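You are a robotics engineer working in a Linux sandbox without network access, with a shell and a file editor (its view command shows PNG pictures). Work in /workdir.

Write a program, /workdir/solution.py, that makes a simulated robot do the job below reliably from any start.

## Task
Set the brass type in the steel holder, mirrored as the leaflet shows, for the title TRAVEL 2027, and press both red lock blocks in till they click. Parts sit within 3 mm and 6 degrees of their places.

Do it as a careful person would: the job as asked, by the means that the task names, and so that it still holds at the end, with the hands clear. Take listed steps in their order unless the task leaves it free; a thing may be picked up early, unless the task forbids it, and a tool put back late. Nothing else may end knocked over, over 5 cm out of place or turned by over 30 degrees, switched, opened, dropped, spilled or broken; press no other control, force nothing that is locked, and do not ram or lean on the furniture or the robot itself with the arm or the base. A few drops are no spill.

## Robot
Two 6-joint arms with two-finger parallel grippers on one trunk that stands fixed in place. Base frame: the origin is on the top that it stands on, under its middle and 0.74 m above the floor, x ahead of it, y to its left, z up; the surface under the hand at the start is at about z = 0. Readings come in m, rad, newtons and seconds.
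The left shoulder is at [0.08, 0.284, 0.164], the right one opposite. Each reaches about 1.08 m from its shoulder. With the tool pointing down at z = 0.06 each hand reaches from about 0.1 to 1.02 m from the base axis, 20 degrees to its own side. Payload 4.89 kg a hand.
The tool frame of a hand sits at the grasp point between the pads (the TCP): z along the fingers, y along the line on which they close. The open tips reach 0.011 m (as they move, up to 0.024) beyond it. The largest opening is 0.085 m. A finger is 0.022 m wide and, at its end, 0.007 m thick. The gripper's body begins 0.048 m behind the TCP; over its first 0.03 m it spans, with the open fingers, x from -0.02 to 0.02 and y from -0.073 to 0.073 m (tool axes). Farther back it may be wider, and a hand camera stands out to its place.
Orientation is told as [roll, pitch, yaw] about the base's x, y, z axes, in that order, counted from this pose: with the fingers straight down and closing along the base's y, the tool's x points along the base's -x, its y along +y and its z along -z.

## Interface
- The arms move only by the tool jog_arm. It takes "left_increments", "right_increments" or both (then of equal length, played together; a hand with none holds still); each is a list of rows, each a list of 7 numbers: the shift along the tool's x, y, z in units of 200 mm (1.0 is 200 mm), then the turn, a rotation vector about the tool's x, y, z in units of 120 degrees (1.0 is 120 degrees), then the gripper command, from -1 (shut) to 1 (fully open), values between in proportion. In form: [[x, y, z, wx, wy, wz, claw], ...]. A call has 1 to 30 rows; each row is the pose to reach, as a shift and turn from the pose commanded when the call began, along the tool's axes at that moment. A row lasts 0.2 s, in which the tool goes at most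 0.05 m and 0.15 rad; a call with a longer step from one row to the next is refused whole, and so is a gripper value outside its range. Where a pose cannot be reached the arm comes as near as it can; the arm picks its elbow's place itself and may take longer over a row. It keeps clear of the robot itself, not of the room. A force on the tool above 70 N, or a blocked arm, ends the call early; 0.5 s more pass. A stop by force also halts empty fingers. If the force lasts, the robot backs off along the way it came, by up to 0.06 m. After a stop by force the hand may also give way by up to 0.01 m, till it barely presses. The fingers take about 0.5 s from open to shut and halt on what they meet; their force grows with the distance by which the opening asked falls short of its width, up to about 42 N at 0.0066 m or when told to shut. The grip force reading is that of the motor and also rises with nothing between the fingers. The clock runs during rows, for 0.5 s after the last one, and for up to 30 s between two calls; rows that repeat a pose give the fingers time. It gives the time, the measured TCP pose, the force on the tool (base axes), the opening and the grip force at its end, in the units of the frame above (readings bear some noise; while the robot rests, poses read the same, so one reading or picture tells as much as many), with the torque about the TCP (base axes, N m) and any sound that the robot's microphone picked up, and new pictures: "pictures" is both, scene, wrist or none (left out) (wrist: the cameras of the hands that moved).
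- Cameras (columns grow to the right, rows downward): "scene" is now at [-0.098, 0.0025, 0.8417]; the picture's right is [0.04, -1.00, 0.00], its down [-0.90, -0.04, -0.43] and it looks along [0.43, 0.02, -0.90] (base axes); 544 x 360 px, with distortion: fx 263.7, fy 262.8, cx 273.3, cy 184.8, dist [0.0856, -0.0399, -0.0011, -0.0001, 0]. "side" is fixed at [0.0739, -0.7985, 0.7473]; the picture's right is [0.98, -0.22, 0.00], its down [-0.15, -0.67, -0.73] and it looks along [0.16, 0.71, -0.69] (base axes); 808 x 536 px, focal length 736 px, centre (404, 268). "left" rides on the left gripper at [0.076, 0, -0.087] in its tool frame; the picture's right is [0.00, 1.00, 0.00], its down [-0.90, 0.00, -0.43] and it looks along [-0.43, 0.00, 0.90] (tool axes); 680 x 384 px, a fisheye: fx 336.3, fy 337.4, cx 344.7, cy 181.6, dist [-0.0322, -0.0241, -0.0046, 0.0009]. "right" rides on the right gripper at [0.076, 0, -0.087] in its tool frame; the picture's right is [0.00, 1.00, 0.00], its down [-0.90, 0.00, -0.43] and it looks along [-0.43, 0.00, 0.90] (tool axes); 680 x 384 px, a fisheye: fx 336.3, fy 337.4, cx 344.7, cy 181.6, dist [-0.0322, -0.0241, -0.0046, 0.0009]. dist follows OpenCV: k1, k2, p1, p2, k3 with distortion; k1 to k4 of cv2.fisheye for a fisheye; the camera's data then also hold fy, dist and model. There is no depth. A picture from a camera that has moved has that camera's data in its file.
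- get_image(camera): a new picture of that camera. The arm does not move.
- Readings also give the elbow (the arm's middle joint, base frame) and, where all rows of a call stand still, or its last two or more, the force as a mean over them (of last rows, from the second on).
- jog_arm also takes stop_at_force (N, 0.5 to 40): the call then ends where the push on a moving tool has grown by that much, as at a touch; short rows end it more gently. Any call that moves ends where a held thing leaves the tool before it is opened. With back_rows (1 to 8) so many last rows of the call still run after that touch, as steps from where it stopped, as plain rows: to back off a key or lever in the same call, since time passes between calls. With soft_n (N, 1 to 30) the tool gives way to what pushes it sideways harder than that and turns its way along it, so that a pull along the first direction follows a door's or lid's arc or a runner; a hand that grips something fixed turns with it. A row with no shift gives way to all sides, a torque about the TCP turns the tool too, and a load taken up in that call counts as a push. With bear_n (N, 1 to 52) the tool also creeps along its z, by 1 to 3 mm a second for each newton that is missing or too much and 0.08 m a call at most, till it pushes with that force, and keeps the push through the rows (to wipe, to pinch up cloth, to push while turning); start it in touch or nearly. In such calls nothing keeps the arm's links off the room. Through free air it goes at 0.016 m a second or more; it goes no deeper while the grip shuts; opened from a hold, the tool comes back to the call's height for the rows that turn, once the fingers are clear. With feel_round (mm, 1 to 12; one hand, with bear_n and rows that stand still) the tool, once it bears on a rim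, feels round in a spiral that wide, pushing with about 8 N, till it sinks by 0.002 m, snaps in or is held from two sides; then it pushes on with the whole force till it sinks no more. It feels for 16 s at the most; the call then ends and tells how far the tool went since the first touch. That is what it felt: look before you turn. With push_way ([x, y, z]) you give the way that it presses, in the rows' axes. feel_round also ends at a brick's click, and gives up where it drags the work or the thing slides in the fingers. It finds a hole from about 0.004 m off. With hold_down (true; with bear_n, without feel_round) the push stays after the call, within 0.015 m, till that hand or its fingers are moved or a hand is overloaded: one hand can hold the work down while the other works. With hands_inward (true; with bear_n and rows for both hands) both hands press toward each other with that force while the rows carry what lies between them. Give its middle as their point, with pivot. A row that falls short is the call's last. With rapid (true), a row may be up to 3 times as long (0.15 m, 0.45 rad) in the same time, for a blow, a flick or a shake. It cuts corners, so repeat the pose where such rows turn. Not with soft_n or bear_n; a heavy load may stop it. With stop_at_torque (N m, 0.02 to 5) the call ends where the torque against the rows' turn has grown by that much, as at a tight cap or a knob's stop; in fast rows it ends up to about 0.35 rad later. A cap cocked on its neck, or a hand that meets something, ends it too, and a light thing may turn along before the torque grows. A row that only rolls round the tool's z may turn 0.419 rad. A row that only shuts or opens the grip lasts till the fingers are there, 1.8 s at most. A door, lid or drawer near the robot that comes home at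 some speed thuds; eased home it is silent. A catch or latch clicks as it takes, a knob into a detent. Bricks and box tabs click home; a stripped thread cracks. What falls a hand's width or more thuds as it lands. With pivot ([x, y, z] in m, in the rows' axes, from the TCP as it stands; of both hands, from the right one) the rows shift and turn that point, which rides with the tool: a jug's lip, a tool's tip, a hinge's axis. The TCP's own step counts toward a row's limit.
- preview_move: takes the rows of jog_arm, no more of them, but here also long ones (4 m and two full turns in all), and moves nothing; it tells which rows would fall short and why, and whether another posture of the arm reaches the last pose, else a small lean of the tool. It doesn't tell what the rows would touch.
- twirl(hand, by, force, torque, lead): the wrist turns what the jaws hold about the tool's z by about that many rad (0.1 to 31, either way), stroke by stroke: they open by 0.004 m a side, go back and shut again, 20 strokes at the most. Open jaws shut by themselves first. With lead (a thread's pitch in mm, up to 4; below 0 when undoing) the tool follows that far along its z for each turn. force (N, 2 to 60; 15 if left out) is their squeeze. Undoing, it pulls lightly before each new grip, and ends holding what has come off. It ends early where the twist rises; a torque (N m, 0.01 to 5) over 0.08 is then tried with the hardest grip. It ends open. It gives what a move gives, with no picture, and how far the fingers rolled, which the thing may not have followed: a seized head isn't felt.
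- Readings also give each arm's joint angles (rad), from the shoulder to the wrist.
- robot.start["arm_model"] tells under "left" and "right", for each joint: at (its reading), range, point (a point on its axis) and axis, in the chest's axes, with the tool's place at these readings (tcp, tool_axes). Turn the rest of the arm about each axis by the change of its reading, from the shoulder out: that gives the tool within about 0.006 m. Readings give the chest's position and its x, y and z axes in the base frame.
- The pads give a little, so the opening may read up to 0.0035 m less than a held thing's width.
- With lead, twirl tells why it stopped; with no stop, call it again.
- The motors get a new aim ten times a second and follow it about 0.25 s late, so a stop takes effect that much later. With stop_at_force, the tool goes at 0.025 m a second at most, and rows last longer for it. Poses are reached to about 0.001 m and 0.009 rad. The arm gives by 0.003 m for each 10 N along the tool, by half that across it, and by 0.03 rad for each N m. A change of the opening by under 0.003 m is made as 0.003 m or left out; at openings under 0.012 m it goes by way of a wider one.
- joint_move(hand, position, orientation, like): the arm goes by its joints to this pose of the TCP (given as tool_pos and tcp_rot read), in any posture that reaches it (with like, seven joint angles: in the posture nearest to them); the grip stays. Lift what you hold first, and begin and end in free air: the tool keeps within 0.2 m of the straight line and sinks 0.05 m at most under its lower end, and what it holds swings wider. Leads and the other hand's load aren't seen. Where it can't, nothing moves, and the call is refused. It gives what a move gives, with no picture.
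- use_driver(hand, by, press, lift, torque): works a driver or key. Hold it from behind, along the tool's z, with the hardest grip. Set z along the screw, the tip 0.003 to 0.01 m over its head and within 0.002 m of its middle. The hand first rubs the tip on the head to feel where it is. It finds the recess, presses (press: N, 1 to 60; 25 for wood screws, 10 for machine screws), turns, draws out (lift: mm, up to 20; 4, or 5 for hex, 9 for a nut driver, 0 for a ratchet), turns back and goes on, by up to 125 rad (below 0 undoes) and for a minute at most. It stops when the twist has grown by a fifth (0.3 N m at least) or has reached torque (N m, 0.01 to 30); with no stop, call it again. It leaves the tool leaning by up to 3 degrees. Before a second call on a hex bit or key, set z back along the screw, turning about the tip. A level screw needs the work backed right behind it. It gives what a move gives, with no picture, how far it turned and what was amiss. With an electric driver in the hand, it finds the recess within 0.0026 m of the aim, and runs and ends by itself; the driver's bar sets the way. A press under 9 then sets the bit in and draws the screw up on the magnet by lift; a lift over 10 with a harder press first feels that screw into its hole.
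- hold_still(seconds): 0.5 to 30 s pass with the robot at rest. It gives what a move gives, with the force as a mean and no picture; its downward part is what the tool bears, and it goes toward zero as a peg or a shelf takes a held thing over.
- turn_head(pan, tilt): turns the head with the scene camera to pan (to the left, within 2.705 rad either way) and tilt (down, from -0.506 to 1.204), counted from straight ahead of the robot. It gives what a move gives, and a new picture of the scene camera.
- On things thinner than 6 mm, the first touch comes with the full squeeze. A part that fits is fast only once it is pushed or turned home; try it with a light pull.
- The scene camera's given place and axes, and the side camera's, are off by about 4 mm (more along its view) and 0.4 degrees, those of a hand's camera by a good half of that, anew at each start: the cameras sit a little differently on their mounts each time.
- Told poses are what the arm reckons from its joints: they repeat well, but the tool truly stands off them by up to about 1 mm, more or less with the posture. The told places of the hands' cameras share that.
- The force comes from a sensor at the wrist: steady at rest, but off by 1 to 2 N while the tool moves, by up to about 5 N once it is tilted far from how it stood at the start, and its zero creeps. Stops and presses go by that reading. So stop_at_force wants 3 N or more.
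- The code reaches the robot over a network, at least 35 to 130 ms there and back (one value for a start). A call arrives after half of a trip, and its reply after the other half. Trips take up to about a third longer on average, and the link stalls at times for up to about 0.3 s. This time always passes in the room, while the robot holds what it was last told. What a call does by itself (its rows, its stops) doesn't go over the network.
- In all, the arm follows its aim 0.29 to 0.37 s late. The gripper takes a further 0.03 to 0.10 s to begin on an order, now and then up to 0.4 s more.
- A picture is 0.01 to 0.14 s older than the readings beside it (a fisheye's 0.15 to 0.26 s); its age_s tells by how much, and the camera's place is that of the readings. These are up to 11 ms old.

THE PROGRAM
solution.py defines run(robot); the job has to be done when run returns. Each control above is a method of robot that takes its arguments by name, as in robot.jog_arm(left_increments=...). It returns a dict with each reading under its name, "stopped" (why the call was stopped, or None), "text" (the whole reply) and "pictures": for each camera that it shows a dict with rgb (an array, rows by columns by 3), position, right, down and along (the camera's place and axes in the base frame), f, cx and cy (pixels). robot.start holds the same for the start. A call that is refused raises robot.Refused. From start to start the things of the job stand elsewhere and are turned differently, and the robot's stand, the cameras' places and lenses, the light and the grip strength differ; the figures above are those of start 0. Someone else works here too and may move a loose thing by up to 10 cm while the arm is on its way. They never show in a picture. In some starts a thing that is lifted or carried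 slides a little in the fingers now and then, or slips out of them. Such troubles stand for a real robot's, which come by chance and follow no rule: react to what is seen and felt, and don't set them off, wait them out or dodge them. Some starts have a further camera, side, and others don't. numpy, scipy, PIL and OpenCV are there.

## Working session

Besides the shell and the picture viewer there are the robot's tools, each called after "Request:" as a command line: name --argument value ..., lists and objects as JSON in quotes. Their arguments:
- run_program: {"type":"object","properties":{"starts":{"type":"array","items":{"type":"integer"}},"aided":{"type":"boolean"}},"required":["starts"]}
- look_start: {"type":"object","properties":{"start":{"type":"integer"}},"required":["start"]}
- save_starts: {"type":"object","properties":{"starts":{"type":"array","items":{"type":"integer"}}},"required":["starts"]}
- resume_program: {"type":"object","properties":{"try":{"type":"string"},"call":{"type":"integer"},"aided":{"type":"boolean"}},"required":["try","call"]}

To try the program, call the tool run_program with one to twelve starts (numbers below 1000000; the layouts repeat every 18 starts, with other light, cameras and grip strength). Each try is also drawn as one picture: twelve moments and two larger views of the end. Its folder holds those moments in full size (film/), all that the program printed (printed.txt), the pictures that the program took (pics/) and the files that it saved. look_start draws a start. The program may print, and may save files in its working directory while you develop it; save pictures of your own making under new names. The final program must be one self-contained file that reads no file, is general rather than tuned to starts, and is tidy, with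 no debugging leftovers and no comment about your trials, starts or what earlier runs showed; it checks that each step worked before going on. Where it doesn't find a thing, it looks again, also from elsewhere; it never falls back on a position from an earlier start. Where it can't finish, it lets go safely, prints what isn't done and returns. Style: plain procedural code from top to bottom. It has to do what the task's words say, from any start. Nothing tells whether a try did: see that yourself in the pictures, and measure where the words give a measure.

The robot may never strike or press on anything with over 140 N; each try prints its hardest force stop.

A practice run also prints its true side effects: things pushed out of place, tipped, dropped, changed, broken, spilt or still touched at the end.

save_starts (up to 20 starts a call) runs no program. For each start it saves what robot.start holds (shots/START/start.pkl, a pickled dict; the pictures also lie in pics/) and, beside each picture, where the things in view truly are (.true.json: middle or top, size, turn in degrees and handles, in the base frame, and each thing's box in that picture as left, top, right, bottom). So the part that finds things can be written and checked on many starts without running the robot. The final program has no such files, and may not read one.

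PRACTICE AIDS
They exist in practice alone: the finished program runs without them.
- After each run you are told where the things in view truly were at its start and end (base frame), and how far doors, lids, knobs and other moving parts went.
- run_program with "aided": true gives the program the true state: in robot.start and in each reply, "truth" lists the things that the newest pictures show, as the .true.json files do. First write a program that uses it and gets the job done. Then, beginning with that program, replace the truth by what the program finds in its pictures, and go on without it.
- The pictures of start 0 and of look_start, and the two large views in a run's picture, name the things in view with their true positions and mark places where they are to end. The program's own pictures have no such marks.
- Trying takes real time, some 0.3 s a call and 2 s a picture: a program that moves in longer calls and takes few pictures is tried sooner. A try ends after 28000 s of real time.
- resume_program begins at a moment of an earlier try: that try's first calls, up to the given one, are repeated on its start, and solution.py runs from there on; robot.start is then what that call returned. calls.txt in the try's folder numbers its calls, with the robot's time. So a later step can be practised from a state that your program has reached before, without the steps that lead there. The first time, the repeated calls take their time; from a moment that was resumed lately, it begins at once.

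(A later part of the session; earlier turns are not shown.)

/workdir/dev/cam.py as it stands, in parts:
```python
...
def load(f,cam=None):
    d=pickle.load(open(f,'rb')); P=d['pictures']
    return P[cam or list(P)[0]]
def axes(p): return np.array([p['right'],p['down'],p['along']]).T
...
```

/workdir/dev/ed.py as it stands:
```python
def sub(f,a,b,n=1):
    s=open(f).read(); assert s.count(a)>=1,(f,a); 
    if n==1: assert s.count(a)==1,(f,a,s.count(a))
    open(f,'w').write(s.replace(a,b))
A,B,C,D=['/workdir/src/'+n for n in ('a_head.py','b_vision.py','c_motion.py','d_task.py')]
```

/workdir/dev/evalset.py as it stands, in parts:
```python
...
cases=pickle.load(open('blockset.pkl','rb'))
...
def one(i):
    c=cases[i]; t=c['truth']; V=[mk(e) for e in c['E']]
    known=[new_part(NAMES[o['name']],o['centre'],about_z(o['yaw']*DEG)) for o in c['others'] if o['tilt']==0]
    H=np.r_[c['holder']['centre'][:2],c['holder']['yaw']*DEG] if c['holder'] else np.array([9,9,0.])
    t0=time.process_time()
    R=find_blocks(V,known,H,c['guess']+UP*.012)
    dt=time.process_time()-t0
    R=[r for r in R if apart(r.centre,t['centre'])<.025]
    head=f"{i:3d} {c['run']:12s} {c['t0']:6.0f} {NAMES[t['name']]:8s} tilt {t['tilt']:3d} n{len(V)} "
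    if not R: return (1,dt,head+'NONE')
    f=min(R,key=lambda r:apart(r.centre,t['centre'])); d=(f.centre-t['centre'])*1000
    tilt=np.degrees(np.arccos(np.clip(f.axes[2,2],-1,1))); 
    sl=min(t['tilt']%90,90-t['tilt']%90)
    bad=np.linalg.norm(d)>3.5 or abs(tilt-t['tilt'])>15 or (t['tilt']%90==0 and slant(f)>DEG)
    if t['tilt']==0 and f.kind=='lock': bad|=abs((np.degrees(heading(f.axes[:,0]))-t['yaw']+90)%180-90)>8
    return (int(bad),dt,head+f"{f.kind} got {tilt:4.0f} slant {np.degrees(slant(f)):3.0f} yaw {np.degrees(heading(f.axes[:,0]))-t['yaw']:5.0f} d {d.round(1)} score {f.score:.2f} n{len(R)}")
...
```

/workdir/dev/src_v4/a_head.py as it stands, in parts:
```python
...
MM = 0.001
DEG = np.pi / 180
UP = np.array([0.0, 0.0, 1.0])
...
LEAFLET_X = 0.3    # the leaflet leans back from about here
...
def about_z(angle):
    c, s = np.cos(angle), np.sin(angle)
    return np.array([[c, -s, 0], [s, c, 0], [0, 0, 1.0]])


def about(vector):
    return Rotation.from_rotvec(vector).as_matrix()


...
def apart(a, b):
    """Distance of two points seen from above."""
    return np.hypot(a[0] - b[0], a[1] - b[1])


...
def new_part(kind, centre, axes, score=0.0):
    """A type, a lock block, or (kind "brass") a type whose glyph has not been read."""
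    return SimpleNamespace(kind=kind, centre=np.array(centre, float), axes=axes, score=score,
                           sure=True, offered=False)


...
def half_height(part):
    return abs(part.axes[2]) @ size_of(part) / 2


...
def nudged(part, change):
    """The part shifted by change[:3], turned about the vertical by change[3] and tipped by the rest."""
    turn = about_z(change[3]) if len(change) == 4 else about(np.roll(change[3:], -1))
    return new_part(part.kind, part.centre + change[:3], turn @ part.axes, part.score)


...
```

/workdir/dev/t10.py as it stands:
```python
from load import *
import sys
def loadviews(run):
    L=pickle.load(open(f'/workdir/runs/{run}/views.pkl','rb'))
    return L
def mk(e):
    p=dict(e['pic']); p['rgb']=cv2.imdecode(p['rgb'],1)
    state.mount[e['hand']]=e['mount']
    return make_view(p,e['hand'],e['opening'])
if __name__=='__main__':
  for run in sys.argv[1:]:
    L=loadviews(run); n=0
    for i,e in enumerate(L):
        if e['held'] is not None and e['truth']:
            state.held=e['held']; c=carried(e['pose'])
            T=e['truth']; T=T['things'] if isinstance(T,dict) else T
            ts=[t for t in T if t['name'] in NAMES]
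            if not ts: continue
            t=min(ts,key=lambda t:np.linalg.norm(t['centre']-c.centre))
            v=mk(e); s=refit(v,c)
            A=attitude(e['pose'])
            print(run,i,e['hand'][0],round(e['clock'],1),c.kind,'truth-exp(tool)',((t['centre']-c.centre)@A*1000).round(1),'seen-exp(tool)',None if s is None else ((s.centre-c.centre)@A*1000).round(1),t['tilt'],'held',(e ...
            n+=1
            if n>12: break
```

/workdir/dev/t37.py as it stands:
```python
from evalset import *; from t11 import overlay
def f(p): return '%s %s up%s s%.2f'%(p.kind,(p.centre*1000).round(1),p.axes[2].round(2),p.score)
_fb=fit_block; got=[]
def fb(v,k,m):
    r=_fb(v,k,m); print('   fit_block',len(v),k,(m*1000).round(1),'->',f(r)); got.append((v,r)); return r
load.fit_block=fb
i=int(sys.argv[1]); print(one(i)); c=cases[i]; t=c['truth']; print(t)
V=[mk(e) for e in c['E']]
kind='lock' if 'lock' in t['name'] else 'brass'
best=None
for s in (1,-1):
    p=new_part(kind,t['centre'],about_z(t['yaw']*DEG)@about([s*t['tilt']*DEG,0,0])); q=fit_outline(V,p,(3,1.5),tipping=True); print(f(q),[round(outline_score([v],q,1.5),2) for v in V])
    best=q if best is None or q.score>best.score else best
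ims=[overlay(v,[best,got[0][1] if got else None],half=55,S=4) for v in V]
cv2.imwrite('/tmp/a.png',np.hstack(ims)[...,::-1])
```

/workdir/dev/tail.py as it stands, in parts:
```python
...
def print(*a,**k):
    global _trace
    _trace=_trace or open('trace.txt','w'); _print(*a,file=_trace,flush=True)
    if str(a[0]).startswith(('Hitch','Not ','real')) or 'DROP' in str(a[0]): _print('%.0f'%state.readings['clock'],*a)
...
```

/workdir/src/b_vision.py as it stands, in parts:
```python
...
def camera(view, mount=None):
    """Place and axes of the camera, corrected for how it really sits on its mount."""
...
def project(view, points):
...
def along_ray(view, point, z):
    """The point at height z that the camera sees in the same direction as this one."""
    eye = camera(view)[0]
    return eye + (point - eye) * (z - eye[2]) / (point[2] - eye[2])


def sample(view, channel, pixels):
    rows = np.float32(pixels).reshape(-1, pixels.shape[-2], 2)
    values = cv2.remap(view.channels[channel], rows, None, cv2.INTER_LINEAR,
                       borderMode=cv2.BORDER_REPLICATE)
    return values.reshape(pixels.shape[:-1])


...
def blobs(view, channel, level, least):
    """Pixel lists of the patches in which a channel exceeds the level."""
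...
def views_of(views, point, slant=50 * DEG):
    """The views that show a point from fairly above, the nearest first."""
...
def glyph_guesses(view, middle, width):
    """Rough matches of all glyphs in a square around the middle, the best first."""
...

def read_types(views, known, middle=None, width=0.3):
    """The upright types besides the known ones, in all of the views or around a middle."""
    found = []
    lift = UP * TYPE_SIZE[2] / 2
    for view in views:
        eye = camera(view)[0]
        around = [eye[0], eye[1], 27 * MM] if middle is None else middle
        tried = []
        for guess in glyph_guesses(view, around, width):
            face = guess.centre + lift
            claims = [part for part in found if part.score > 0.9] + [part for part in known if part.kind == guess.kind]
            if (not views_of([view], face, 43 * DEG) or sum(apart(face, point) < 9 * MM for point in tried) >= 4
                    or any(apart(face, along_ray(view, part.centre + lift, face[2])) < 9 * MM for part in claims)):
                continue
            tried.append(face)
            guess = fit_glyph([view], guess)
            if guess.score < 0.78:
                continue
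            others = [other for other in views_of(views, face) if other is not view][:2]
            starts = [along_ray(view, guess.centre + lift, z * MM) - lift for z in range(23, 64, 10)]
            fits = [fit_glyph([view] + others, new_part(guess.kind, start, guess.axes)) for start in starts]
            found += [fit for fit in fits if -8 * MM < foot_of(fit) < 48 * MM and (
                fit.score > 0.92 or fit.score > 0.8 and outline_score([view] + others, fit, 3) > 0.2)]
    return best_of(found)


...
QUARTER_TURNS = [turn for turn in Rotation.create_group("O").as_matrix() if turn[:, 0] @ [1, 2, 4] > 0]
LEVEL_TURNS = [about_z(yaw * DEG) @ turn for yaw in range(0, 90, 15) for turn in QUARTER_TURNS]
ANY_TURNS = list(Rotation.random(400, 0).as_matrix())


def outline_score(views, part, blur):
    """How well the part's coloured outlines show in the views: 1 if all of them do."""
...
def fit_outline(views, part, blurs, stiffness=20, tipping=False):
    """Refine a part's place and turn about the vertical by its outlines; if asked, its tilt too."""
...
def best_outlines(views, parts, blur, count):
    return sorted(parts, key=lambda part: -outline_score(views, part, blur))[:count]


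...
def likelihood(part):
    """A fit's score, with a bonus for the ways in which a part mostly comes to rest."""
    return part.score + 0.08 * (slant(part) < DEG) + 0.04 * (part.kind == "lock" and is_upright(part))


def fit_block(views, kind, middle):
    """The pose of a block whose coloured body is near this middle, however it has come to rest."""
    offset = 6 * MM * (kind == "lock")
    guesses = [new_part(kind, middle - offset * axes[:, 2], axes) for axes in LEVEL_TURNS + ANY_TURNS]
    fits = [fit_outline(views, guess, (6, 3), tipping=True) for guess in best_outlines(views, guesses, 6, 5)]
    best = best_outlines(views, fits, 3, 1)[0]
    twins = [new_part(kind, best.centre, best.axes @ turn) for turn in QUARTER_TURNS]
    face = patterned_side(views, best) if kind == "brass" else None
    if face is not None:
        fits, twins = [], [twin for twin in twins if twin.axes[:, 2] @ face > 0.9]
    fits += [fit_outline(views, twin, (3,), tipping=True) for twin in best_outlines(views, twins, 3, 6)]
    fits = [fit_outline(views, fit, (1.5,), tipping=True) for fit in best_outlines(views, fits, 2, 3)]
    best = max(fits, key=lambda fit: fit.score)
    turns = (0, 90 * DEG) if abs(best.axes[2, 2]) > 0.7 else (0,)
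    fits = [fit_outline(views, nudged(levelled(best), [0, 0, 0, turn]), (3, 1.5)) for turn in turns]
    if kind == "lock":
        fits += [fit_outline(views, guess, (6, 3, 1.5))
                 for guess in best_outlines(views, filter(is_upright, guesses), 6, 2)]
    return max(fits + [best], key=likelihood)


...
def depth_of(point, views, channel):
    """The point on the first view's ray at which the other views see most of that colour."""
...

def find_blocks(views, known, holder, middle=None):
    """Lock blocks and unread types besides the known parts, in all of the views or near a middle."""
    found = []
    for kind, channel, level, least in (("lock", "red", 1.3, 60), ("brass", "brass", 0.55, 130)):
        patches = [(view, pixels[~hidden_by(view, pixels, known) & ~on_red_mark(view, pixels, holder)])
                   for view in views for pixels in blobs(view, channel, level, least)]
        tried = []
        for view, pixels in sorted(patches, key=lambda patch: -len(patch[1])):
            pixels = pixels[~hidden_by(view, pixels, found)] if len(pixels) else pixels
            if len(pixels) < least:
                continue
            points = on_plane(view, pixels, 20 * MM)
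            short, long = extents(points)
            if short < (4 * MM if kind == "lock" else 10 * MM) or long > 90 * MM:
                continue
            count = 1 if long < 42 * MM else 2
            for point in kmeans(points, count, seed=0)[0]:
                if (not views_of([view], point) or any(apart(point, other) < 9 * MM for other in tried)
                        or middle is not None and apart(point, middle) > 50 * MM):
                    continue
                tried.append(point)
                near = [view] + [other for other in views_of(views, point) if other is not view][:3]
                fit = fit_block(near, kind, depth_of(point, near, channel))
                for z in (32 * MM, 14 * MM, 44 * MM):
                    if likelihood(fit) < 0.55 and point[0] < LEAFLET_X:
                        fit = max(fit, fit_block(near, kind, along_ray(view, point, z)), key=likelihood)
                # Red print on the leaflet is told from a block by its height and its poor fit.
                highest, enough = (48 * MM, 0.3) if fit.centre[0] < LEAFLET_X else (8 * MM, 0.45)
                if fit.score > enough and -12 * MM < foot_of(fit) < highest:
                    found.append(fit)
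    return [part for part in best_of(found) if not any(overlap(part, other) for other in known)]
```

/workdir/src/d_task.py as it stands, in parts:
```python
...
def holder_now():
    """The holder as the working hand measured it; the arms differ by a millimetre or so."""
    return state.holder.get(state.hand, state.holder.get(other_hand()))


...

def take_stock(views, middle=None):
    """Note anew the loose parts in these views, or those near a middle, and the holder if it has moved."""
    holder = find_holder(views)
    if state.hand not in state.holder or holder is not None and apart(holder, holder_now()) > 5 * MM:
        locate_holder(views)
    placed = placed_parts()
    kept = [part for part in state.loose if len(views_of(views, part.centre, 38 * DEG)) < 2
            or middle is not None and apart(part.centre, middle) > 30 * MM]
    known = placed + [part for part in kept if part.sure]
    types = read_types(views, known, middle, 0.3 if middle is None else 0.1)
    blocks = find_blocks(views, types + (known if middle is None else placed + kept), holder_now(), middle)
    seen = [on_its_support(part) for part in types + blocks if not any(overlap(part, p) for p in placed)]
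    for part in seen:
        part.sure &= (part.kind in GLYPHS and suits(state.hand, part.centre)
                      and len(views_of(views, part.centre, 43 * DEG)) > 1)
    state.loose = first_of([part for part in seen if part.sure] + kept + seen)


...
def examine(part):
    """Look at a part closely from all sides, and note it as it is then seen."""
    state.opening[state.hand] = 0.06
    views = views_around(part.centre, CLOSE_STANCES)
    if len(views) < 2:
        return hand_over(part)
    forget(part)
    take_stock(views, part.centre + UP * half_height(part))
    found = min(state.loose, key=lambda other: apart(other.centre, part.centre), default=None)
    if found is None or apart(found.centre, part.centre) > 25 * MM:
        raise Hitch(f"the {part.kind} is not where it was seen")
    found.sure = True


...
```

View /tmp/a.png

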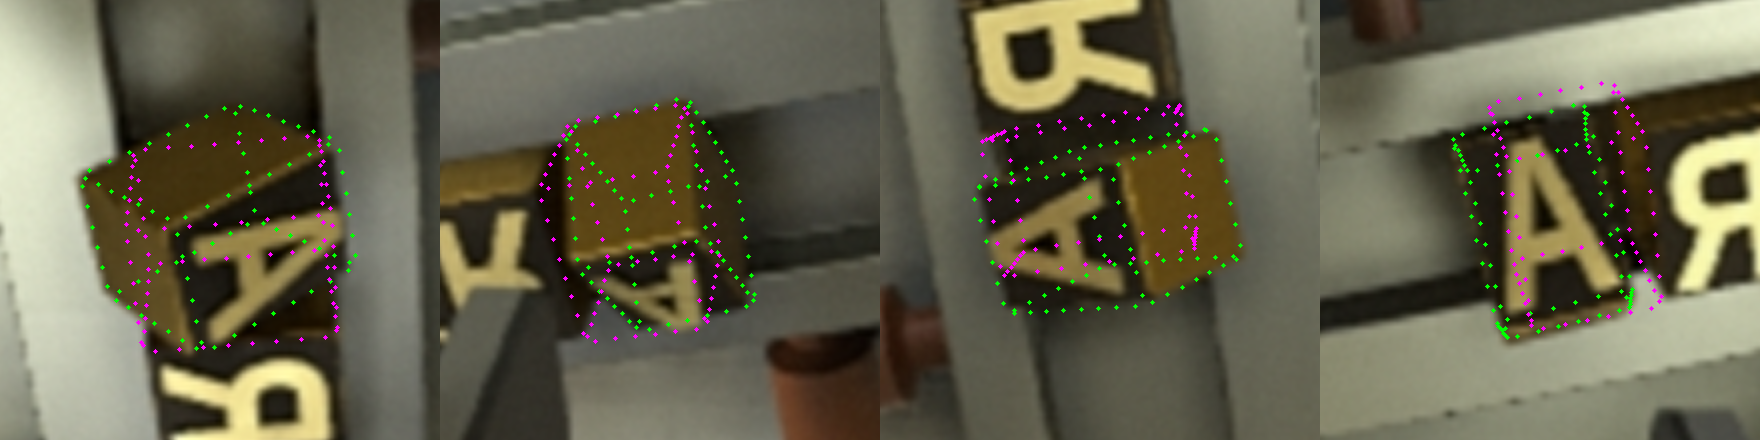

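```bash
cd /workdir/dev; python3 - <<'E'
from ed import *
sub(B,'''def fit_block(views, kind, middle):
    """The pose of a block whose coloured body is near this middle, however it has come to rest."""
    offset = 6 * MM * (kind == "lock")
    guesses = [new_part(kind, middle - offset * axes[:, 2], axes) for axes in LEVEL_TURNS + ANY_TURNS]
    fits = [fit_outline(views, guess, (6, 3), tipping=True) for guess in best_outlines(views, guesses, 6, 5)]
    best = best_outlines(views, fits, 3, 1)[0]
''','''def block_guesses(kind, middles):
    """Blocks in all turns whose coloured bodies lie at these middles, taken in rotation."""
    offset, turns = 6 * MM * (kind == "lock"), LEVEL_TURNS + ANY_TURNS
    return [new_part(kind, middles[i % len(middles)] - offset * turns[i % len(turns)][:, 2], turns[i % len(turns)])
            for i in range(max(len(turns), len(middles)))]


def fit_block(views, guesses):
    """The pose of a block that is near one of the guesses, however it has come to rest."""
    fits = [fit_outline(views, guess, (6, 3), tipping=True) for guess in best_outlines(views, guesses, 6, 6)]
    best = best_outlines(views, fits, 3, 1)[0]
    kind = best.kind
''')
sub(B,'''                fit = fit_block(near, kind, depth_of(point, near, channel))
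                for z in (32 * MM, 14 * MM, 44 * MM):
                    if likelihood(fit) < 0.55 and point[0] < LEAFLET_X:
                        fit = max(fit, fit_block(near, kind, along_ray(view, point, z)), key=likelihood)
''','''                earlier = [new_part(kind, focus.centre, focus.axes)] if focus else []
                fit = fit_block(near, block_guesses(kind, [depth_of(point, near, channel)]) + earlier)
                if likelihood(fit) < 0.5 and point[0] < LEAFLET_X:
                    cloud = [along_ray(view, point, 26 * MM + dz) + [dx, dy, 0] for dx, dy, dz in SCATTER]
                    fit = max(fit, fit_block(near, block_guesses(kind, cloud)), key=likelihood)
''')
sub(B,'''ANY_TURNS = list(Rotation.random(400, 0).as_matrix())
''','''ANY_TURNS = list(Rotation.random(400, 0).as_matrix())
SCATTER = np.random.default_rng(0).uniform(-1, 1, (4000, 3)) * [9, 9, 18] * MM
''')
sub(B,'''def find_blocks(views, known, holder, middle=None):
    """Lock blocks and unread types besides the known parts, in all of the views or near a middle."""''','''def find_blocks(views, known, holder, focus=None):
    """Lock blocks and unread types besides the known parts, in all of the views or near the part in focus."""''')
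sub(B,'''or middle is not None and apart(point, middle) > 50 * MM):''','''or focus and apart(point, focus.centre) > 50 * MM):''')
sub(D,'''def take_stock(views, middle=None):
    """Note anew the loose parts in these views, or those near a middle, and the holder if it has moved."""''','''def take_stock(views, focus=None):
    """Note anew the loose parts in these views, or those near the part in focus, and the holder if it has moved."""''')
sub(D,'''            or middle is not None and apart(part.centre, middle) > 30 * MM]''','''            or focus and apart(part.centre, focus.centre) > 30 * MM]''')
sub(D,'''    types = read_types(views, known, middle, 0.3 if middle is None else 0.1)
    blocks = find_blocks(views, types + (known if middle is None else placed + kept), holder_now(), middle)
''','''    types = read_types(views, known, focus)
    blocks = find_blocks(views, types + (placed + kept if focus else known), holder_now(), focus)
''')
sub(D,'''    take_stock(views, part.centre + UP * half_height(part))''','''    take_stock(views, part)''')
sub(B,'''def read_types(views, known, middle=None, width=0.3):
    """The upright types besides the known ones, in all of the views or around a middle."""''','''def read_types(views, known, focus=None):
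    """The upright types besides the known ones, in all of the views or around the part in focus."""''')
sub(B,'''        eye = camera(view)[0]
        around = [eye[0], eye[1], 27 * MM] if middle is None else middle
        tried = []
        for guess in glyph_guesses(view, around, width):''','''        middle = focus.centre + UP * half_height(focus) if focus else np.r_[camera(view)[0][:2], 27 * MM]
        tried = []
        for guess in glyph_guesses(view, middle, 0.1 if focus else 0.3):''')
E
sed -i "s/R=find_blocks(V,known,H,c\['guess'\]+UP\*.012)/R=find_blocks(V,known,H,new_part('brass',c['guess']+UP*.03,np.eye(3)))/" evalset.py
OMP_NUM_THREADS=1 OPENBLAS_NUM_THREADS=1 python3 evalset.py "[114,128,146,147,173,185]+list(range(148,160))"
```

```text
BAD 114 027_start31     989 lock     tilt   0 n4 NONE
BAD 128 028_start41     898 2        tilt  90 n4 brass got   90 slant  42 yaw   180 d [ 0.2  0.2 -0.7] score 0.61 n1
    146 028_start43     662 lock     tilt   0 n4 lock got    0 slant   0 yaw    -1 d [-0.6  1.1  1.1] score 0.47 n1
BAD 147 028_start43    1043 lock     tilt 102 n3 lock got    0 slant   0 yaw   171 d [ 0.   7.7 -8.8] score 0.41 n1
BAD 173 028_start47     537 lock     tilt   0 n3 NONE
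BAD 185 028_start51     726 lock     tilt   0 n4 lock got    5 slant   5 yaw   179 d [-0.4  0.4 -0.5] score 0.77 n1
    148 028_start44     335 A        tilt  54 n4 brass got   56 slant  34 yaw  -181 d [-0.3 -0.1 -0.6] score 0.49 n1
    149 028_start44     389 A        tilt  44 n4 brass got   45 slant  45 yaw  -181 d [ 0.   0.2 -0.5] score 0.49 n1
BAD 150 028_start44     476 A        tilt  35 n4 NONE
BAD 151 028_start44     546 A        tilt  35 n4 NONE
BAD 152 028_start44     603 A        tilt  35 n4 NONE
BAD 153 028_start44     653 A        tilt  35 n4 NONE
BAD 154 028_start44     737 A        tilt  35 n4 NONE
BAD 155 028_start44     790 A        tilt  35 n4 NONE
BAD 156 028_start44     869 A        tilt  35 n4 NONE
BAD 157 028_start44     913 A        tilt  35 n4 NONE
BAD 158 028_start44     960 A        tilt  35 n4 NONE
BAD 159 028_start44    1038 A        tilt  35 n4 NONE
bad 15 of 18 time 3.0602617218333332
```

```bash
cd /workdir/dev; cat > t38.py <<'E'
from evalset import *
def f(p): return '%s %s up%s s%.2f'%(p.kind,(p.centre*1000).round(1),p.axes[2].round(2),p.score)
_bo=best_outlines
def bo(v,p,b,n):
    r=_bo(v,p,b,n); print('   best',b,[(f(x),round(outline_score(v,x,b),2)) for x in r[:3]]); return r
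load.best_outlines=bo
_ps=patterned_side
def ps(v,p):
    r=_ps(v,p); print('   face',r); return r
load.patterned_side=ps
i=int(sys.argv[1]); print(one(i)); c=cases[i]; t=c['truth']
V=[mk(e) for e in c['E']]
p=new_part('brass',t['centre'],about_z(t['yaw']*DEG)@about([-t['tilt']*DEG,0,0])); q=fit_outline(V,p,(3,1.5),tipping=True); print(f(q),[round(outline_score(V,q,b),2) for b in (1.5,3,6,9)])
rng=np.random.default_rng(0)
for s,a in [(2,5),(3,10),(4,15),(6,15)]:
    R=[nudged(q,np.r_[rng.normal(0,s/1.7*MM,3),rng.normal(0,a/1.7*DEG,3)]) for _ in range(12)]
    print(s,a,np.round([outline_score(V,r,6) for r in R],2),np.round([fit_outline(V,r,(6,3),tipping=True).score for r in R],2))
E
python3 t38.py 156
```

```text
   best 6 [('brass [147.9  11.1  20. ] up[1. 0. 0.] s0.00', np.float64(0.33)), ('brass [147.9  11.1  20. ] up[ 0.27 -0.22 -0.94] s0.00', np.float64(0.32)), ('brass [147.9  11.1  20. ] up[-0.99 -0.16 -0.07] s0.00', np.float64(0.31))]
   best 3 [('brass [144.2   9.2  28.5] up[ 0.88 -0.22 -0.43] s0.41', np.float64(0.41))]
   face None
   best 3 [('brass [144.2   9.2  28.5] up[ 0.88 -0.22 -0.43] s0.00', np.float64(0.41)), ('brass [144.2   9.2  28.5] up[-0.43 -0.22 -0.88] s0.00', np.float64(0.35)), ('brass [144.2   9.2  28.5] up[-0.43 -0.88  0.22] s0.00', np.float64(0.31))]
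   best 2 [('brass [144.2   9.2  26.2] up[-0.43 -0.18 -0.88] s0.41', np.float64(0.34)), ('brass [144.3   9.2  28.5] up[ 0.88 -0.22 -0.43] s0.41', np.float64(0.33)), ('brass [144.2   9.2  28.5] up[ 0.88 -0.22 -0.43] s0.41', np.float64(0.33))]
   best 6 [('brass [147.    5.9  31.5] up[ 0.19 -0.86 -0.47] s0.00', np.float64(0.42)), ('brass [143.9   7.5  29.3] up[-0.57  0.45 -0.69] s0.00', np.float64(0.41)), ('brass [145.   10.8  21.3] up[ 0.9  -0.4  -0.16] s0.00', np.float64(0.4))]
   best 3 [('brass [144.3   9.2  28.6] up[ 0.88 -0.22 -0.43] s0.41', np.float64(0.41))]
   face None
   best 3 [('brass [144.3   9.2  28.6] up[ 0.88 -0.22 -0.43] s0.00', np.float64(0.41)), ('brass [144.3   9.2  28.6] up[-0.43 -0.22 -0.88] s0.00', np.float64(0.34)), ('brass [144.3   9.2  28.6] up[-0.43 -0.88  0.22] s0.00', np.float64(0.3))]
   best 2 [('brass [144.4   9.2  26.5] up[-0.43 -0.16 -0.89] s0.41', np.float64(0.33)), ('brass [144.3   9.2  28.6] up[ 0.88 -0.22 -0.43] s0.41', np.float64(0.33)), ('brass [144.3   9.2  28.6] up[ 0.88 -0.22 -0.43] s0.41', np.float64(0.33))]
(1, 4.374480716000001, '156 028_start44     869 A        tilt  35 n4 NONE')
brass [148.2   6.1  33.7] up[ 0.04 -0.6   0.8 ] s0.42 [np.float64(0.42), np.float64(0.53), np.float64(0.57), np.float64(0.58)]
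2 5 [0.55 0.44 0.5  0.48 0.5  0.55 0.45 0.38 0.38 0.54 0.44 0.4 ] [0.54 0.54 0.54 0.57 0.51 0.54 0.5  0.54 0.52 0.52 0.52 0.53]
3 10 [0.41 0.28 0.33 0.35 0.4  0.43 0.4  0.28 0.4  0.49 0.3  0.28] [0.57 0.51 0.54 0.54 0.54 0.54 0.54 0.57 0.54 0.54 0.55 0.53]
4 15 [0.3  0.48 0.33 0.34 0.23 0.18 0.33 0.23 0.29 0.37 0.32 0.09] [0.52 0.53 0.54 0.52 0.55 0.51 0.54 0.55 0.52 0.54 0.54 0.54]
6 15 [ 0.25  0.37  0.22  0.14  0.17  0.09  0.15  0.09  0.36 -0.05  0.22  0.25] [0.53 0.54 0.53 0.47 0.22 0.38 0.56 0.54 0.53 0.24 0.54 0.52]
```

```bash
cd /workdir/dev; python3 - <<'E'
from ed import *
sub(B,'''    fits = [fit_outline(views, guess, (6, 3), tipping=True) for guess in best_outlines(views, guesses, 6, 6)]
''','''    starts = best_outlines(views, guesses, 6, 4 + len(guesses) // 160)
    fits = [fit_outline(views, start, (6, 3), tipping=True) for start in starts]
''')
E
OMP_NUM_THREADS=1 OPENBLAS_NUM_THREADS=1 python3 evalset.py "[114,128,146,147,173,185]+list(range(148,160))"; python3 t37.py 114; cp /tmp/a.png /tmp/b.png; python3 t37.py 173
```

```text
BAD 114 027_start31     989 lock     tilt   0 n4 NONE
BAD 128 028_start41     898 2        tilt  90 n4 brass got   90 slant  42 yaw   180 d [ 0.2  0.2 -0.7] score 0.61 n1
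    146 028_start43     662 lock     tilt   0 n4 lock got    0 slant   0 yaw    -1 d [-0.6  1.1  1.1] score 0.47 n1
BAD 147 028_start43    1043 lock     tilt 102 n3 lock got    0 slant   0 yaw   171 d [ 0.   7.7 -8.8] score 0.41 n1
BAD 173 028_start47     537 lock     tilt   0 n3 NONE
BAD 185 028_start51     726 lock     tilt   0 n4 lock got    5 slant   5 yaw   179 d [-0.4  0.4 -0.5] score 0.77 n1
    148 028_start44     335 A        tilt  54 n4 brass got   56 slant  34 yaw  -181 d [-0.3 -0.1 -0.6] score 0.49 n1
    149 028_start44     389 A        tilt  44 n4 brass got   45 slant  45 yaw  -181 d [ 0.   0.2 -0.5] score 0.49 n1
BAD 150 028_start44     476 A        tilt  35 n4 NONE
    151 028_start44     546 A        tilt  35 n4 brass got   37 slant  37 yaw    -0 d [-1.4  1.2 -0.3] score 0.40 n1
    152 028_start44     603 A        tilt  35 n4 brass got   36 slant  36 yaw    -1 d [-1.2  1.3 -0.7] score 0.38 n1
BAD 153 028_start44     653 A        tilt  35 n4 NONE
BAD 154 028_start44     737 A        tilt  35 n4 NONE
BAD 155 028_start44     790 A        tilt  35 n4 NONE
BAD 156 028_start44     869 A        tilt  35 n4 NONE
BAD 157 028_start44     913 A        tilt  35 n4 NONE
BAD 158 028_start44     960 A        tilt  35 n4 NONE
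BAD 159 028_start44    1038 A        tilt  35 n4 brass got   81 slant  21 yaw  -269 d [-7.2  5.4 -8.6] score 0.31 n1
bad 13 of 18 time 4.727996416222222
(1, 0.011338177999999921, '114 027_start31     989 lock     tilt   0 n4 NONE')
{'name': 'red lock block', 'centre': [0.158, -0.377, 0.021], 'size': [0.022, 0.025, 0.026], 'yaw': -89.0, 'tilt': 0, 'foot_top_z': [0.008, 0.034]}
lock [ 158.2 -377.1   22.5] up[-0.07  0.1   0.99] s0.71 [np.float64(0.64), np.float64(0.75), np.float64(0.72), np.float64(0.75)]
lock [ 158.2 -377.1   22.5] up[-0.07  0.1   0.99] s0.71 [np.float64(0.64), np.float64(0.75), np.float64(0.72), np.float64(0.75)]
(1, 0.014123059999999965, '173 028_start47     537 lock     tilt   0 n3 NONE')
{'name': 'red lock block', 'centre': [0.205, 0.367, 0.013], 'size': [0.022, 0.025, 0.026], 'yaw': 131.0, 'tilt': 0, 'foot_top_z': [0.0, 0.026]}
lock [205.  367.   12.9] up[ 0.06 -0.05  1.  ] s0.59 [np.float64(0.52), np.float64(0.61), np.float64(0.64)]
lock [205.  367.   12.9] up[ 0.06 -0.05  1.  ] s0.59 [np.float64(0.52), np.float64(0.61), np.float64(0.64)]
```

```bash
cd /workdir/dev; cat > t39.py <<'E'
from evalset import *
def f(p): return '%s up%s s%.2f'%((p.centre*1000).round(1),p.axes[2].round(2),p.score)
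for i in (114,173):
    c=cases[i]; t=c['truth']; V=[mk(e) for e in c['E']]
    print(i,c['guess'],c['holder'])
    for v in V:
        px=project(v,np.array(t['centre'])+UP*.01); print(px.round(),[len(b) for b in blobs(v,'red',1.3,60)],sample(v,'red',px[None]),len(views_of([v],np.r_[t['centre'][:2],.02])),v.opening)
for i in (153,156):
    c=cases[i]; t=c['truth']; V=[mk(e) for e in c['E']]
    point=np.array([.1479,.0111,.02]); view=V[1]
    cloud = [along_ray(view, point, 26 * MM + dz) + [dx, dy, 0] for dx, dy, dz in SCATTER]
    G=block_guesses('brass',cloud); S=best_outlines(V,G,6,29)
    F=[fit_outline(V,s,(6,3),tipping=True) for s in S]
    for s,x in zip(S,F):
        tw=best_outlines(V,[new_part('brass',x.centre,x.axes@q) for q in QUARTER_TURNS],6,2)
        print(f(s),round(outline_score(V,s,6),2),'->',f(x),'|',[f(fit_outline(V,y,(6,3),tipping=True)) for y in tw])
E
python3 t39.py
```

```text
114 [ 0.1584 -0.3774  0.021 ] {'name': 'steel type holder', 'centre': [0.185, -0.081, 0.015], 'size': [0.156, 0.144, 0.029], 'yaw': -20.0, 'tilt': 0, 'foot_top_z': [0.0, 0.029]}
[444. 156.] [652] [1.6832592] 1 0.06
[347. 164.] [696] [1.6537073] 1 0.06
[345.  87.] [658] [1.6873319] 1 0.06
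[250. 156.] [725] [1.7341968] 1 0.06
173 [0.2052 0.3677 0.0102] {'name': 'steel type holder', 'centre': [0.192, 0.024, 0.015], 'size': [0.156, 0.144, 0.029], 'yaw': -90.0, 'tilt': 0, 'foot_top_z': [0.0, 0.029]}
[345. 197.] [] [1.224484] 1 0.0603
[344. 197.] [] [1.1913685] 1 0.0603
[422. 209.] [70] [1.2957634] 1 0.0603
[142.1   9.9  22.2] up[ 0.92 -0.23 -0.32] s0.00 0.41 -> [144.4   9.8  28.1] up[ 0.92 -0.19 -0.35] s0.39 | ['[144.4   9.8  28.1] up[ 0.91 -0.19 -0.36] s0.39', '[143.9   9.4  26. ] up[-0.39 -0.21 -0.9 ] s0.41']
[144.7  11.6  21.3] up[ 0.9  -0.4  -0.16] s0.00 0.39 -> [144.4   9.8  28.2] up[ 0.91 -0.19 -0.36] s0.39 | ['[144.4   9.8  28.2] up[ 0.91 -0.19 -0.36] s0.39', '[143.8   9.5  26.1] up[-0.39 -0.2  -0.9 ] s0.41']
[146.6   8.2  31. ] up[-0.74 -0.17 -0.65] s0.00 0.39 -> [143.8   9.5  26. ] up[-0.4  -0.19 -0.9 ] s0.41 | ['[143.9   9.7  26. ] up[-0.37 -0.2  -0.91] s0.41', '[144.5   9.7  28.2] up[-0.91  0.19 -0.37] s0.39']
[146.4   8.   32.4] up[1. 0. 0.] s0.00 0.38 -> [145.8   8.3  31.4] up[ 0.91 -0.03 -0.41] s0.33 | ['[144.7   7.4  32.3] up[0.79 0.61 0.02] s0.41', '[145.4   7.7  33.6] up[ 0.84 -0.04 -0.55] s0.35']
[141.4   7.2  27.8] up[1. 0. 0.] s0.00 0.37 -> [145.2   6.1  32.3] up[ 0.97  0.2  -0.15] s0.40 | ['[145.3   6.4  32.6] up[ 0.95  0.29 -0.08] s0.40', '[145.    7.8  30.5] up[-0.06  0.41 -0.91] s0.36']
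[146.    7.7  30.1] up[ 0.45  0.89 -0.04] s0.00 0.37 -> [145.    6.6  32. ] up[-0.03  0.64 -0.77] s0.38 | ['[145.2   6.6  32.2] up[-0.05  0.65 -0.76] s0.38', '[145.7   6.9  32.8] up[-0.8   0.59 -0.15] s0.40']
[144.3   6.2  27.8] up[ 0.85  0.08 -0.52] s0.00 0.36 -> [146.    6.1  31.3] up[ 0.54  0.16 -0.82] s0.35 | ['[146.3   5.9  32.1] up[ 0.41 -0.13 -0.9 ] s0.37', '[145.4   6.8  31.7] up[-0.91  0.28 -0.31] s0.38']
[147.1   7.5  29.5] up[ 0.45  0.12 -0.89] s0.00 0.36 -> [147.6   6.9  29.7] up[ 0.38  0.37 -0.85] s0.39 | ['[147.5   6.9  29.7] up[ 0.38  0.37 -0.85] s0.39', '[145.9   7.6  29.9] up[-0.89  0.36 -0.27] s0.38']
[146.1   8.4  25.8] up[0.64 0.76 0.05] s0.00 0.36 -> [143.4   9.5  27.8] up[0.51 0.85 0.1 ] s0.41 | ['[143.4   9.5  27.8] up[0.51 0.85 0.1 ] s0.41', '[144.    9.3  26.5] up[ 0.42  0.19 -0.89] s0.41']
[148.1   7.9  28.1] up[0.17 0.98 0.1 ] s0.00 0.35 -> [146.3   7.3  28.4] up[0.13 0.94 0.32] s0.31 | ['[147.5   6.9  29.5] up[ 0.37  0.36 -0.86] s0.39', '[145.6   7.1  32.4] up[ 0.8  -0.59 -0.11] s0.39']
[142.7   6.4  21.6] up[0.09 0.91 0.4 ] s0.00 0.35 -> [143.2   8.5  23.3] up[0.1  0.9  0.42] s0.28 | ['[144.6   8.7  24.1] up[0.18 0.91 0.37] s0.28', '[145.8   8.1  28.3] up[ 0.12 -0.82 -0.57] s0.35']
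[146.3   9.5  25.5] up[1. 0. 0.] s0.00 0.34 -> [145.3   6.1  32.7] up[ 0.97  0.19 -0.14] s0.40 | ['[145.2   7.3  32.3] up[ 0.91  0.42 -0.02] s0.39', '[145.4   7.6  30.9] up[-0.12  0.4  -0.91] s0.35']
[145.    7.2  24.8] up[ 0.56  0.11 -0.82] s0.00 0.34 -> [146.5   8.3  29.6] up[ 0.67 -0.41 -0.63] s0.37 | ['[147.2   8.   30.3] up[ 0.51 -0.58 -0.63] s0.36', '[145.3   8.2  29.9] up[-0.72 -0.38 -0.58] s0.36']
[143.8  11.5  28.2] up[-0.39 -0.61 -0.69] s0.00 0.34 -> [143.9   9.6  26. ] up[-0.39 -0.19 -0.9 ] s0.41 | ['[143.8   9.6  26.1] up[-0.39 -0.19 -0.9 ] s0.41', '[144.4   9.8  28.1] up[-0.91  0.2  -0.36] s0.39']
[141.9   7.9  19.9] up[ 0.23  0.71 -0.66] s0.00 0.34 -> [142.8   9.1  24.1] up[ 0.35  0.49 -0.8 ] s0.30 | ['[143.9   9.5  26.1] up[ 0.39  0.2  -0.9 ] s0.41', '[145.    9.9  25.8] up[ 0.3  -0.88 -0.38] s0.36']
[141.    7.7  19.5] up[ 0.81  0.4  -0.43] s0.00 0.34 -> [142.6   8.4  21.9] up[ 0.73  0.42 -0.54] s0.26 | ['[144.4   8.4  28.7] up[ 0.69  0.38 -0.61] s0.35', '[144.1   5.5  26. ] up[ 0.67 -0.62 -0.41] s0.30']
[146.2   9.7  27.2] up[-0.12 -0.85  0.51] s0.00 0.34 -> [145.5   7.5  28.5] up[-0.19 -0.85  0.49] s0.29 | ['[145.8   7.1  29.6] up[-0.89 -0.11  0.45] s0.34', '[144.9   7.8  29.5] up[-0.18 -0.78  0.6 ] s0.28']
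[145.1   9.8  23.4] up[0.64 0.76 0.05] s0.00 0.34 -> [144.7   8.8  27.8] up[ 0.55  0.83 -0.06] s0.39 | ['[143.4   9.5  27.8] up[0.51 0.85 0.11] s0.41', '[144.5   9.1  26.7] up[ 0.46  0.14 -0.88] s0.41']
[145.8   9.9  34.5] up[ 0.89 -0.38  0.26] s0.00 0.34 -> [145.3   7.5  32.4] up[ 0.97 -0.22 -0.09] s0.36 | ['[145.6   6.7  32.7] up[ 0.82 -0.56 -0.11] s0.40', '[147.7   7.5  30.8] up[-0.35 -0.31 -0.88] s0.37']
[143.2   7.4  29.2] up[-0.77 -0.64 -0.09] s0.00 0.34 -> [145.7   8.1  28.9] up[-0.85 -0.48 -0.2 ] s0.31 | ['[145.    7.2  33. ] up[-0.62 -0.47  0.64] s0.36', '[146.3   8.3  29.5] up[-0.68  0.4  -0.61] s0.37']
[143.2   6.6  27.2] up[ 0.63 -0.5  -0.59] s0.00 0.34 -> [144.6   5.6  26.2] up[ 0.7  -0.58 -0.42] s0.30 | ['[144.4   5.9  26.4] up[ 0.68 -0.57 -0.47] s0.29', '[145.2   7.9  29.5] up[ 0.7   0.36 -0.62] s0.36']
[144.    7.9  27.8] up[ 0.57 -0.2  -0.8 ] s0.00 0.34 -> [143.7   8.7  27.7] up[ 0.64 -0.35 -0.69] s0.27 | ['[145.7   7.7  30.1] up[ 0.9  -0.41 -0.17] s0.37', '[145.4   7.9  29.2] up[-0.57 -0.52 -0.63] s0.30']
[143.5  10.7  23.3] up[ 0.69 -0.72 -0.07] s0.00 0.33 -> [144.4   9.7  28.1] up[ 0.91 -0.19 -0.37] s0.39 | ['[144.4   9.8  28.2] up[ 0.91 -0.19 -0.36] s0.39', '[143.8   9.5  26. ] up[-0.4  -0.19 -0.9 ] s0.41']
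[147.    6.9  27.5] up[ 0.23  0.71 -0.66] s0.00 0.33 -> [145.    6.7  31.4] up[-0.01  0.62 -0.79] s0.38 | ['[145.1   6.6  32.2] up[-0.06  0.65 -0.76] s0.38', '[145.7   6.8  32.7] up[-0.81  0.57 -0.13] s0.40']
[146.7  11.1  30.8] up[ 0.09 -0.99 -0.12] s0.00 0.33 -> [145.   9.  27.] up[ 0.02 -0.85 -0.53] s0.35 | ['[143.4   9.4  27.7] up[-0.53 -0.84  0.1 ] s0.41', '[145.4   8.6  27.7] up[ 0.08 -0.84 -0.53] s0.35']
[138.    9.2  14.2] up[0.64 0.76 0.05] s0.00 0.33 -> [138.7  10.   16.7] up[ 0.69  0.69 -0.22] s0.26 | ['[139.5  10.3  19.2] up[ 0.82  0.48 -0.32] s0.28', '[137.8  11.1  16.1] up[ 0.66  0.27 -0.71] s0.25']
[145.    8.4  22.4] up[ 0.56  0.11 -0.82] s0.00 0.33 -> [146.3   6.   32.1] up[ 0.54 -0.07 -0.84] s0.37 | ['[146.4   7.3  32. ] up[ 0.4  -0.45 -0.8 ] s0.36', '[145.1   6.2  32. ] up[-0.95 -0.19 -0.25] s0.40']
[148.8  10.   28.7] up[ 0.19  0.91 -0.37] s0.00 0.33 -> [143.4   9.5  27.8] up[0.51 0.85 0.1 ] s0.41 | ['[143.4   9.5  27.8] up[0.51 0.85 0.1 ] s0.41', '[143.9   9.3  26.3] up[ 0.42  0.2  -0.89] s0.41']
[141.7   6.4  22.8] up[ 0.61 -0.45 -0.66] s0.00 0.33 -> [144.8   9.4  23.7] up[ 0.33 -0.79 -0.51] s0.33 | ['[144.5   9.5  24.1] up[ 0.31 -0.78 -0.55] s0.34', '[143.9   9.7  25.9] up[ 0.37  0.2  -0.91] s0.41']
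[146.1   7.7  30.1] up[ 0.45  0.89 -0.04] s0.00 0.4 -> [146.7   7.5  33.1] up[ 0.29  0.87 -0.4 ] s0.38 | ['[146.5   7.4  32.5] up[ 0.31 -0.47 -0.82] s0.41', '[146.7   7.5  33.2] up[ 0.29  0.87 -0.4 ] s0.38']
[146.5   8.   32.4] up[1. 0. 0.] s0.00 0.39 -> [145.7   7.7  33. ] up[ 0.9   0.   -0.43] s0.36 | ['[145.5   7.8  33.3] up[ 0.83 -0.03 -0.55] s0.37', '[145.5   7.2  33.1] up[ 0.83  0.55 -0.05] s0.43']
[144.7  11.6  21.3] up[ 0.9  -0.4  -0.16] s0.00 0.39 -> [143.7  10.7  26.3] up[ 0.96 -0.19 -0.2 ] s0.39 | ['[143.8  10.7  26.3] up[ 0.96 -0.19 -0.2 ] s0.39', '[143.9  10.   25.8] up[-0.34 -0.2  -0.92] s0.41']
[141.5   7.2  27.8] up[1. 0. 0.] s0.00 0.39 -> [145.1   7.4  31.5] up[ 0.94 -0.34 -0.06] s0.38 | ['[145.8   6.8  32.8] up[ 0.82 -0.57 -0.07] s0.41', '[147.8   6.8  30.5] up[-0.42 -0.36 -0.84] s0.37']
[142.1   9.9  22.2] up[ 0.92 -0.23 -0.32] s0.00 0.38 -> [144.3   9.2  28.5] up[ 0.88 -0.22 -0.42] s0.41 | ['[144.3   9.2  28.7] up[ 0.87 -0.23 -0.43] s0.41', '[143.8   9.8  25.8] up[-0.36 -0.19 -0.91] s0.41']
[144.3   6.2  27.8] up[ 0.85  0.08 -0.52] s0.00 0.37 -> [145.9   6.7  30.3] up[ 0.39  0.27 -0.88] s0.36 | ['[145.4   6.8  31.3] up[-0.92  0.26 -0.31] s0.40', '[146.6   6.8  31.7] up[ 0.46  0.23 -0.86] s0.37']
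[146.6   8.2  31. ] up[-0.74 -0.17 -0.65] s0.00 0.37 -> [144.8   7.7  29.4] up[-0.65 -0.21 -0.73] s0.40 | ['[144.8   7.8  29.3] up[-0.65 -0.21 -0.73] s0.40', '[144.9   9.   29.5] up[-0.84  0.23 -0.49] s0.41']
[145.9   9.9  34.5] up[ 0.89 -0.38  0.26] s0.00 0.37 -> [145.1   7.4  31.5] up[ 0.94 -0.33 -0.06] s0.38 | ['[145.1   7.5  31. ] up[ 0.94 -0.34 -0.08] s0.38', '[147.9   6.9  30.7] up[-0.39 -0.35 -0.85] s0.37']
[147.2   7.4  29.5] up[ 0.45  0.12 -0.89] s0.00 0.36 -> [147.5   6.6  29.5] up[ 0.32  0.38 -0.87] s0.38 | ['[147.5   6.6  29.6] up[ 0.35  0.37 -0.86] s0.38', '[145.8   6.8  32.8] up[-0.81  0.58 -0.08] s0.41']
[146.1   8.4  25.8] up[0.64 0.76 0.05] s0.00 0.36 -> [144.4   8.5  26.2] up[0.5  0.85 0.13] s0.35 | ['[143.3   9.7  27. ] up[0.5  0.86 0.11] s0.39', '[144.2   9.2  26.2] up[ 0.43  0.17 -0.89] s0.41']
[147.4   8.9  35.3] up[ 0.85 -0.37 -0.37] s0.00 0.34 -> [144.9   8.9  29.6] up[ 0.84 -0.2  -0.5 ] s0.41 | ['[144.7   8.9  29.2] up[ 0.86 -0.18 -0.48] s0.41', '[144.4   9.1  26.4] up[-0.44 -0.16 -0.88] s0.41']
[142.7   6.3  21.6] up[0.09 0.91 0.4 ] s0.00 0.34 -> [144.    8.7  23.7] up[0.13 0.91 0.4 ] s0.28 | ['[143.5   9.7  27.4] up[0.51 0.85 0.11] s0.39', '[146.1   6.8  28.2] up[0.17 0.86 0.49] s0.32']
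[148.1   7.9  28.1] up[0.17 0.98 0.1 ] s0.00 0.34 -> [146.6   6.9  29.4] up[0.16 0.94 0.29] s0.30 | ['[145.8   6.8  32.8] up[ 0.82 -0.57 -0.07] s0.41', '[147.7   6.3  32.6] up[ 0.29  0.61 -0.73] s0.40']
[145.2   9.8  23.4] up[0.64 0.76 0.05] s0.00 0.34 -> [144.    8.5  25.4] up[0.49 0.86 0.14] s0.36 | ['[143.3   9.4  26.4] up[0.51 0.86 0.08] s0.38', '[143.9   9.6  25.8] up[ 0.38  0.19 -0.9 ] s0.41']
[145.    7.2  24.8] up[ 0.56  0.11 -0.82] s0.00 0.33 -> [146.4   8.3  28.4] up[ 0.77 -0.2  -0.6 ] s0.34 | ['[146.    8.8  28.6] up[ 0.66 -0.44 -0.61] s0.36', '[145.1   6.2  31.8] up[-0.95 -0.15 -0.28] s0.41']
[146.3   9.5  25.5] up[1. 0. 0.] s0.00 0.33 -> [145.3   6.5  32.2] up[ 0.95  0.3  -0.08] s0.41 | ['[145.6   7.1  32.4] up[ 0.91  0.41 -0.07] s0.41', '[145.1   7.8  30.5] up[-0.07  0.36 -0.93] s0.36']
[146.2   9.7  27.2] up[-0.12 -0.85  0.51] s0.00 0.33 -> [145.8   7.4  28.4] up[-0.19 -0.84  0.51] s0.30 | ['[144.9   8.   29.7] up[-0.72 -0.46  0.52] s0.35', '[146.    7.5  29.4] up[-0.9  -0.12  0.42] s0.34']
[144.2  12.2  18.5] up[-0.71 -0.71 -0.06] s0.00 0.33 -> [144.2  11.3  23. ] up[-0.54 -0.84 -0.08] s0.33 | ['[144.3  11.3  23.4] up[-0.54 -0.84 -0.07] s0.33', '[145.5  10.2  23.9] up[-0.25  0.87 -0.43] s0.34']
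[145.    8.4  22.4] up[ 0.56  0.11 -0.82] s0.00 0.33 -> [146.1   8.4  27.6] up[ 0.79 -0.12 -0.6 ] s0.33 | ['[146.4   8.3  28.4] up[ 0.77 -0.2  -0.6 ] s0.34', '[145.3   7.6  28.6] up[-0.71 -0.35 -0.61] s0.34']
[147.    6.9  27.5] up[ 0.23  0.71 -0.66] s0.00 0.33 -> [145.1   6.7  31.9] up[-0.02  0.63 -0.78] s0.37 | ['[145.6   7.   32.2] up[-0.81  0.57 -0.1 ] s0.41', '[145.1   6.7  31.9] up[-0.03  0.63 -0.78] s0.37']
[143.8  11.5  28.2] up[-0.39 -0.61 -0.69] s0.00 0.33 -> [144.8   7.7  29.4] up[-0.64 -0.21 -0.74] s0.40 | ['[144.8   7.7  29.3] up[-0.65 -0.2  -0.73] s0.40', '[144.9   9.   29.6] up[-0.84  0.2  -0.5 ] s0.41']
[143.3   7.4  29.2] up[-0.77 -0.64 -0.09] s0.00 0.33 -> [145.2   7.6  31.8] up[-0.63 -0.67 -0.39] s0.32 | ['[146.7   7.5  33.1] up[-0.29 -0.87 -0.4 ] s0.38', '[145.4   6.6  32.2] up[-0.95 -0.31 -0.07] s0.41']
[141.9   7.9  19.9] up[ 0.23  0.71 -0.66] s0.00 0.33 -> [144.9   7.1  24.9] up[ 0.69  0.44 -0.57] s0.31 | ['[145.    7.   24.8] up[ 0.69  0.44 -0.57] s0.31', '[146.2   5.9  31.5] up[ 0.45 -0.11 -0.89] s0.39']
[143.5  10.7  23.3] up[ 0.69 -0.72 -0.07] s0.00 0.33 -> [144.7  11.1  23.7] up[ 0.91 -0.35 -0.21] s0.32 | ['[143.8  10.7  26.4] up[ 0.96 -0.19 -0.2 ] s0.39', '[144.9  10.2  25.2] up[-0.3   0.86 -0.42] s0.35']
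[144.4   4.1  21. ] up[-0.75  0.42 -0.52] s0.00 0.32 -> [144.4   5.7  25.8] up[-0.67  0.62 -0.41] s0.31 | ['[144.3   5.   25. ] up[-0.67  0.67 -0.3 ] s0.32', '[144.6   8.5  28.6] up[-0.71 -0.4  -0.59] s0.35']
[144.    7.9  27.8] up[ 0.57 -0.2  -0.8 ] s0.00 0.32 -> [145.5   7.2  31.4] up[ 0.93 -0.35 -0.1 ] s0.38 | ['[145.8   6.8  32.8] up[ 0.81 -0.58 -0.08] s0.41', '[147.9   6.7  30.6] up[-0.4  -0.36 -0.84] s0.37']
[142.8  10.3  28.7] up[-0.33  0.93  0.14] s0.00 0.32 -> [145.9   7.1  32.5] up[-0.81  0.58 -0.09] s0.41 | ['[145.7   6.8  32.7] up[-0.82  0.57 -0.08] s0.41', '[147.6   6.5  29.8] up[-0.33 -0.37 -0.87] s0.38']
[144.6   9.8  29.5] up[-0.29  0.86 -0.42] s0.00 0.32 -> [147.6   8.1  32.2] up[-0.49  0.63 -0.6 ] s0.29 | ['[145.8   8.9  32.3] up[-0.75  0.05 -0.66] s0.36', '[147.4   7.2  33.1] up[-0.49 -0.41 -0.77] s0.33']
[148.8  10.   28.7] up[ 0.19  0.91 -0.37] s0.00 0.32 -> [145.    7.3  31.8] up[ 0.83  0.55 -0.08] s0.42 | ['[145.4   7.2  32.8] up[ 0.84  0.54 -0.09] s0.43', '[145.2   8.5  32.2] up[-0.03  0.53 -0.85] s0.37']
```

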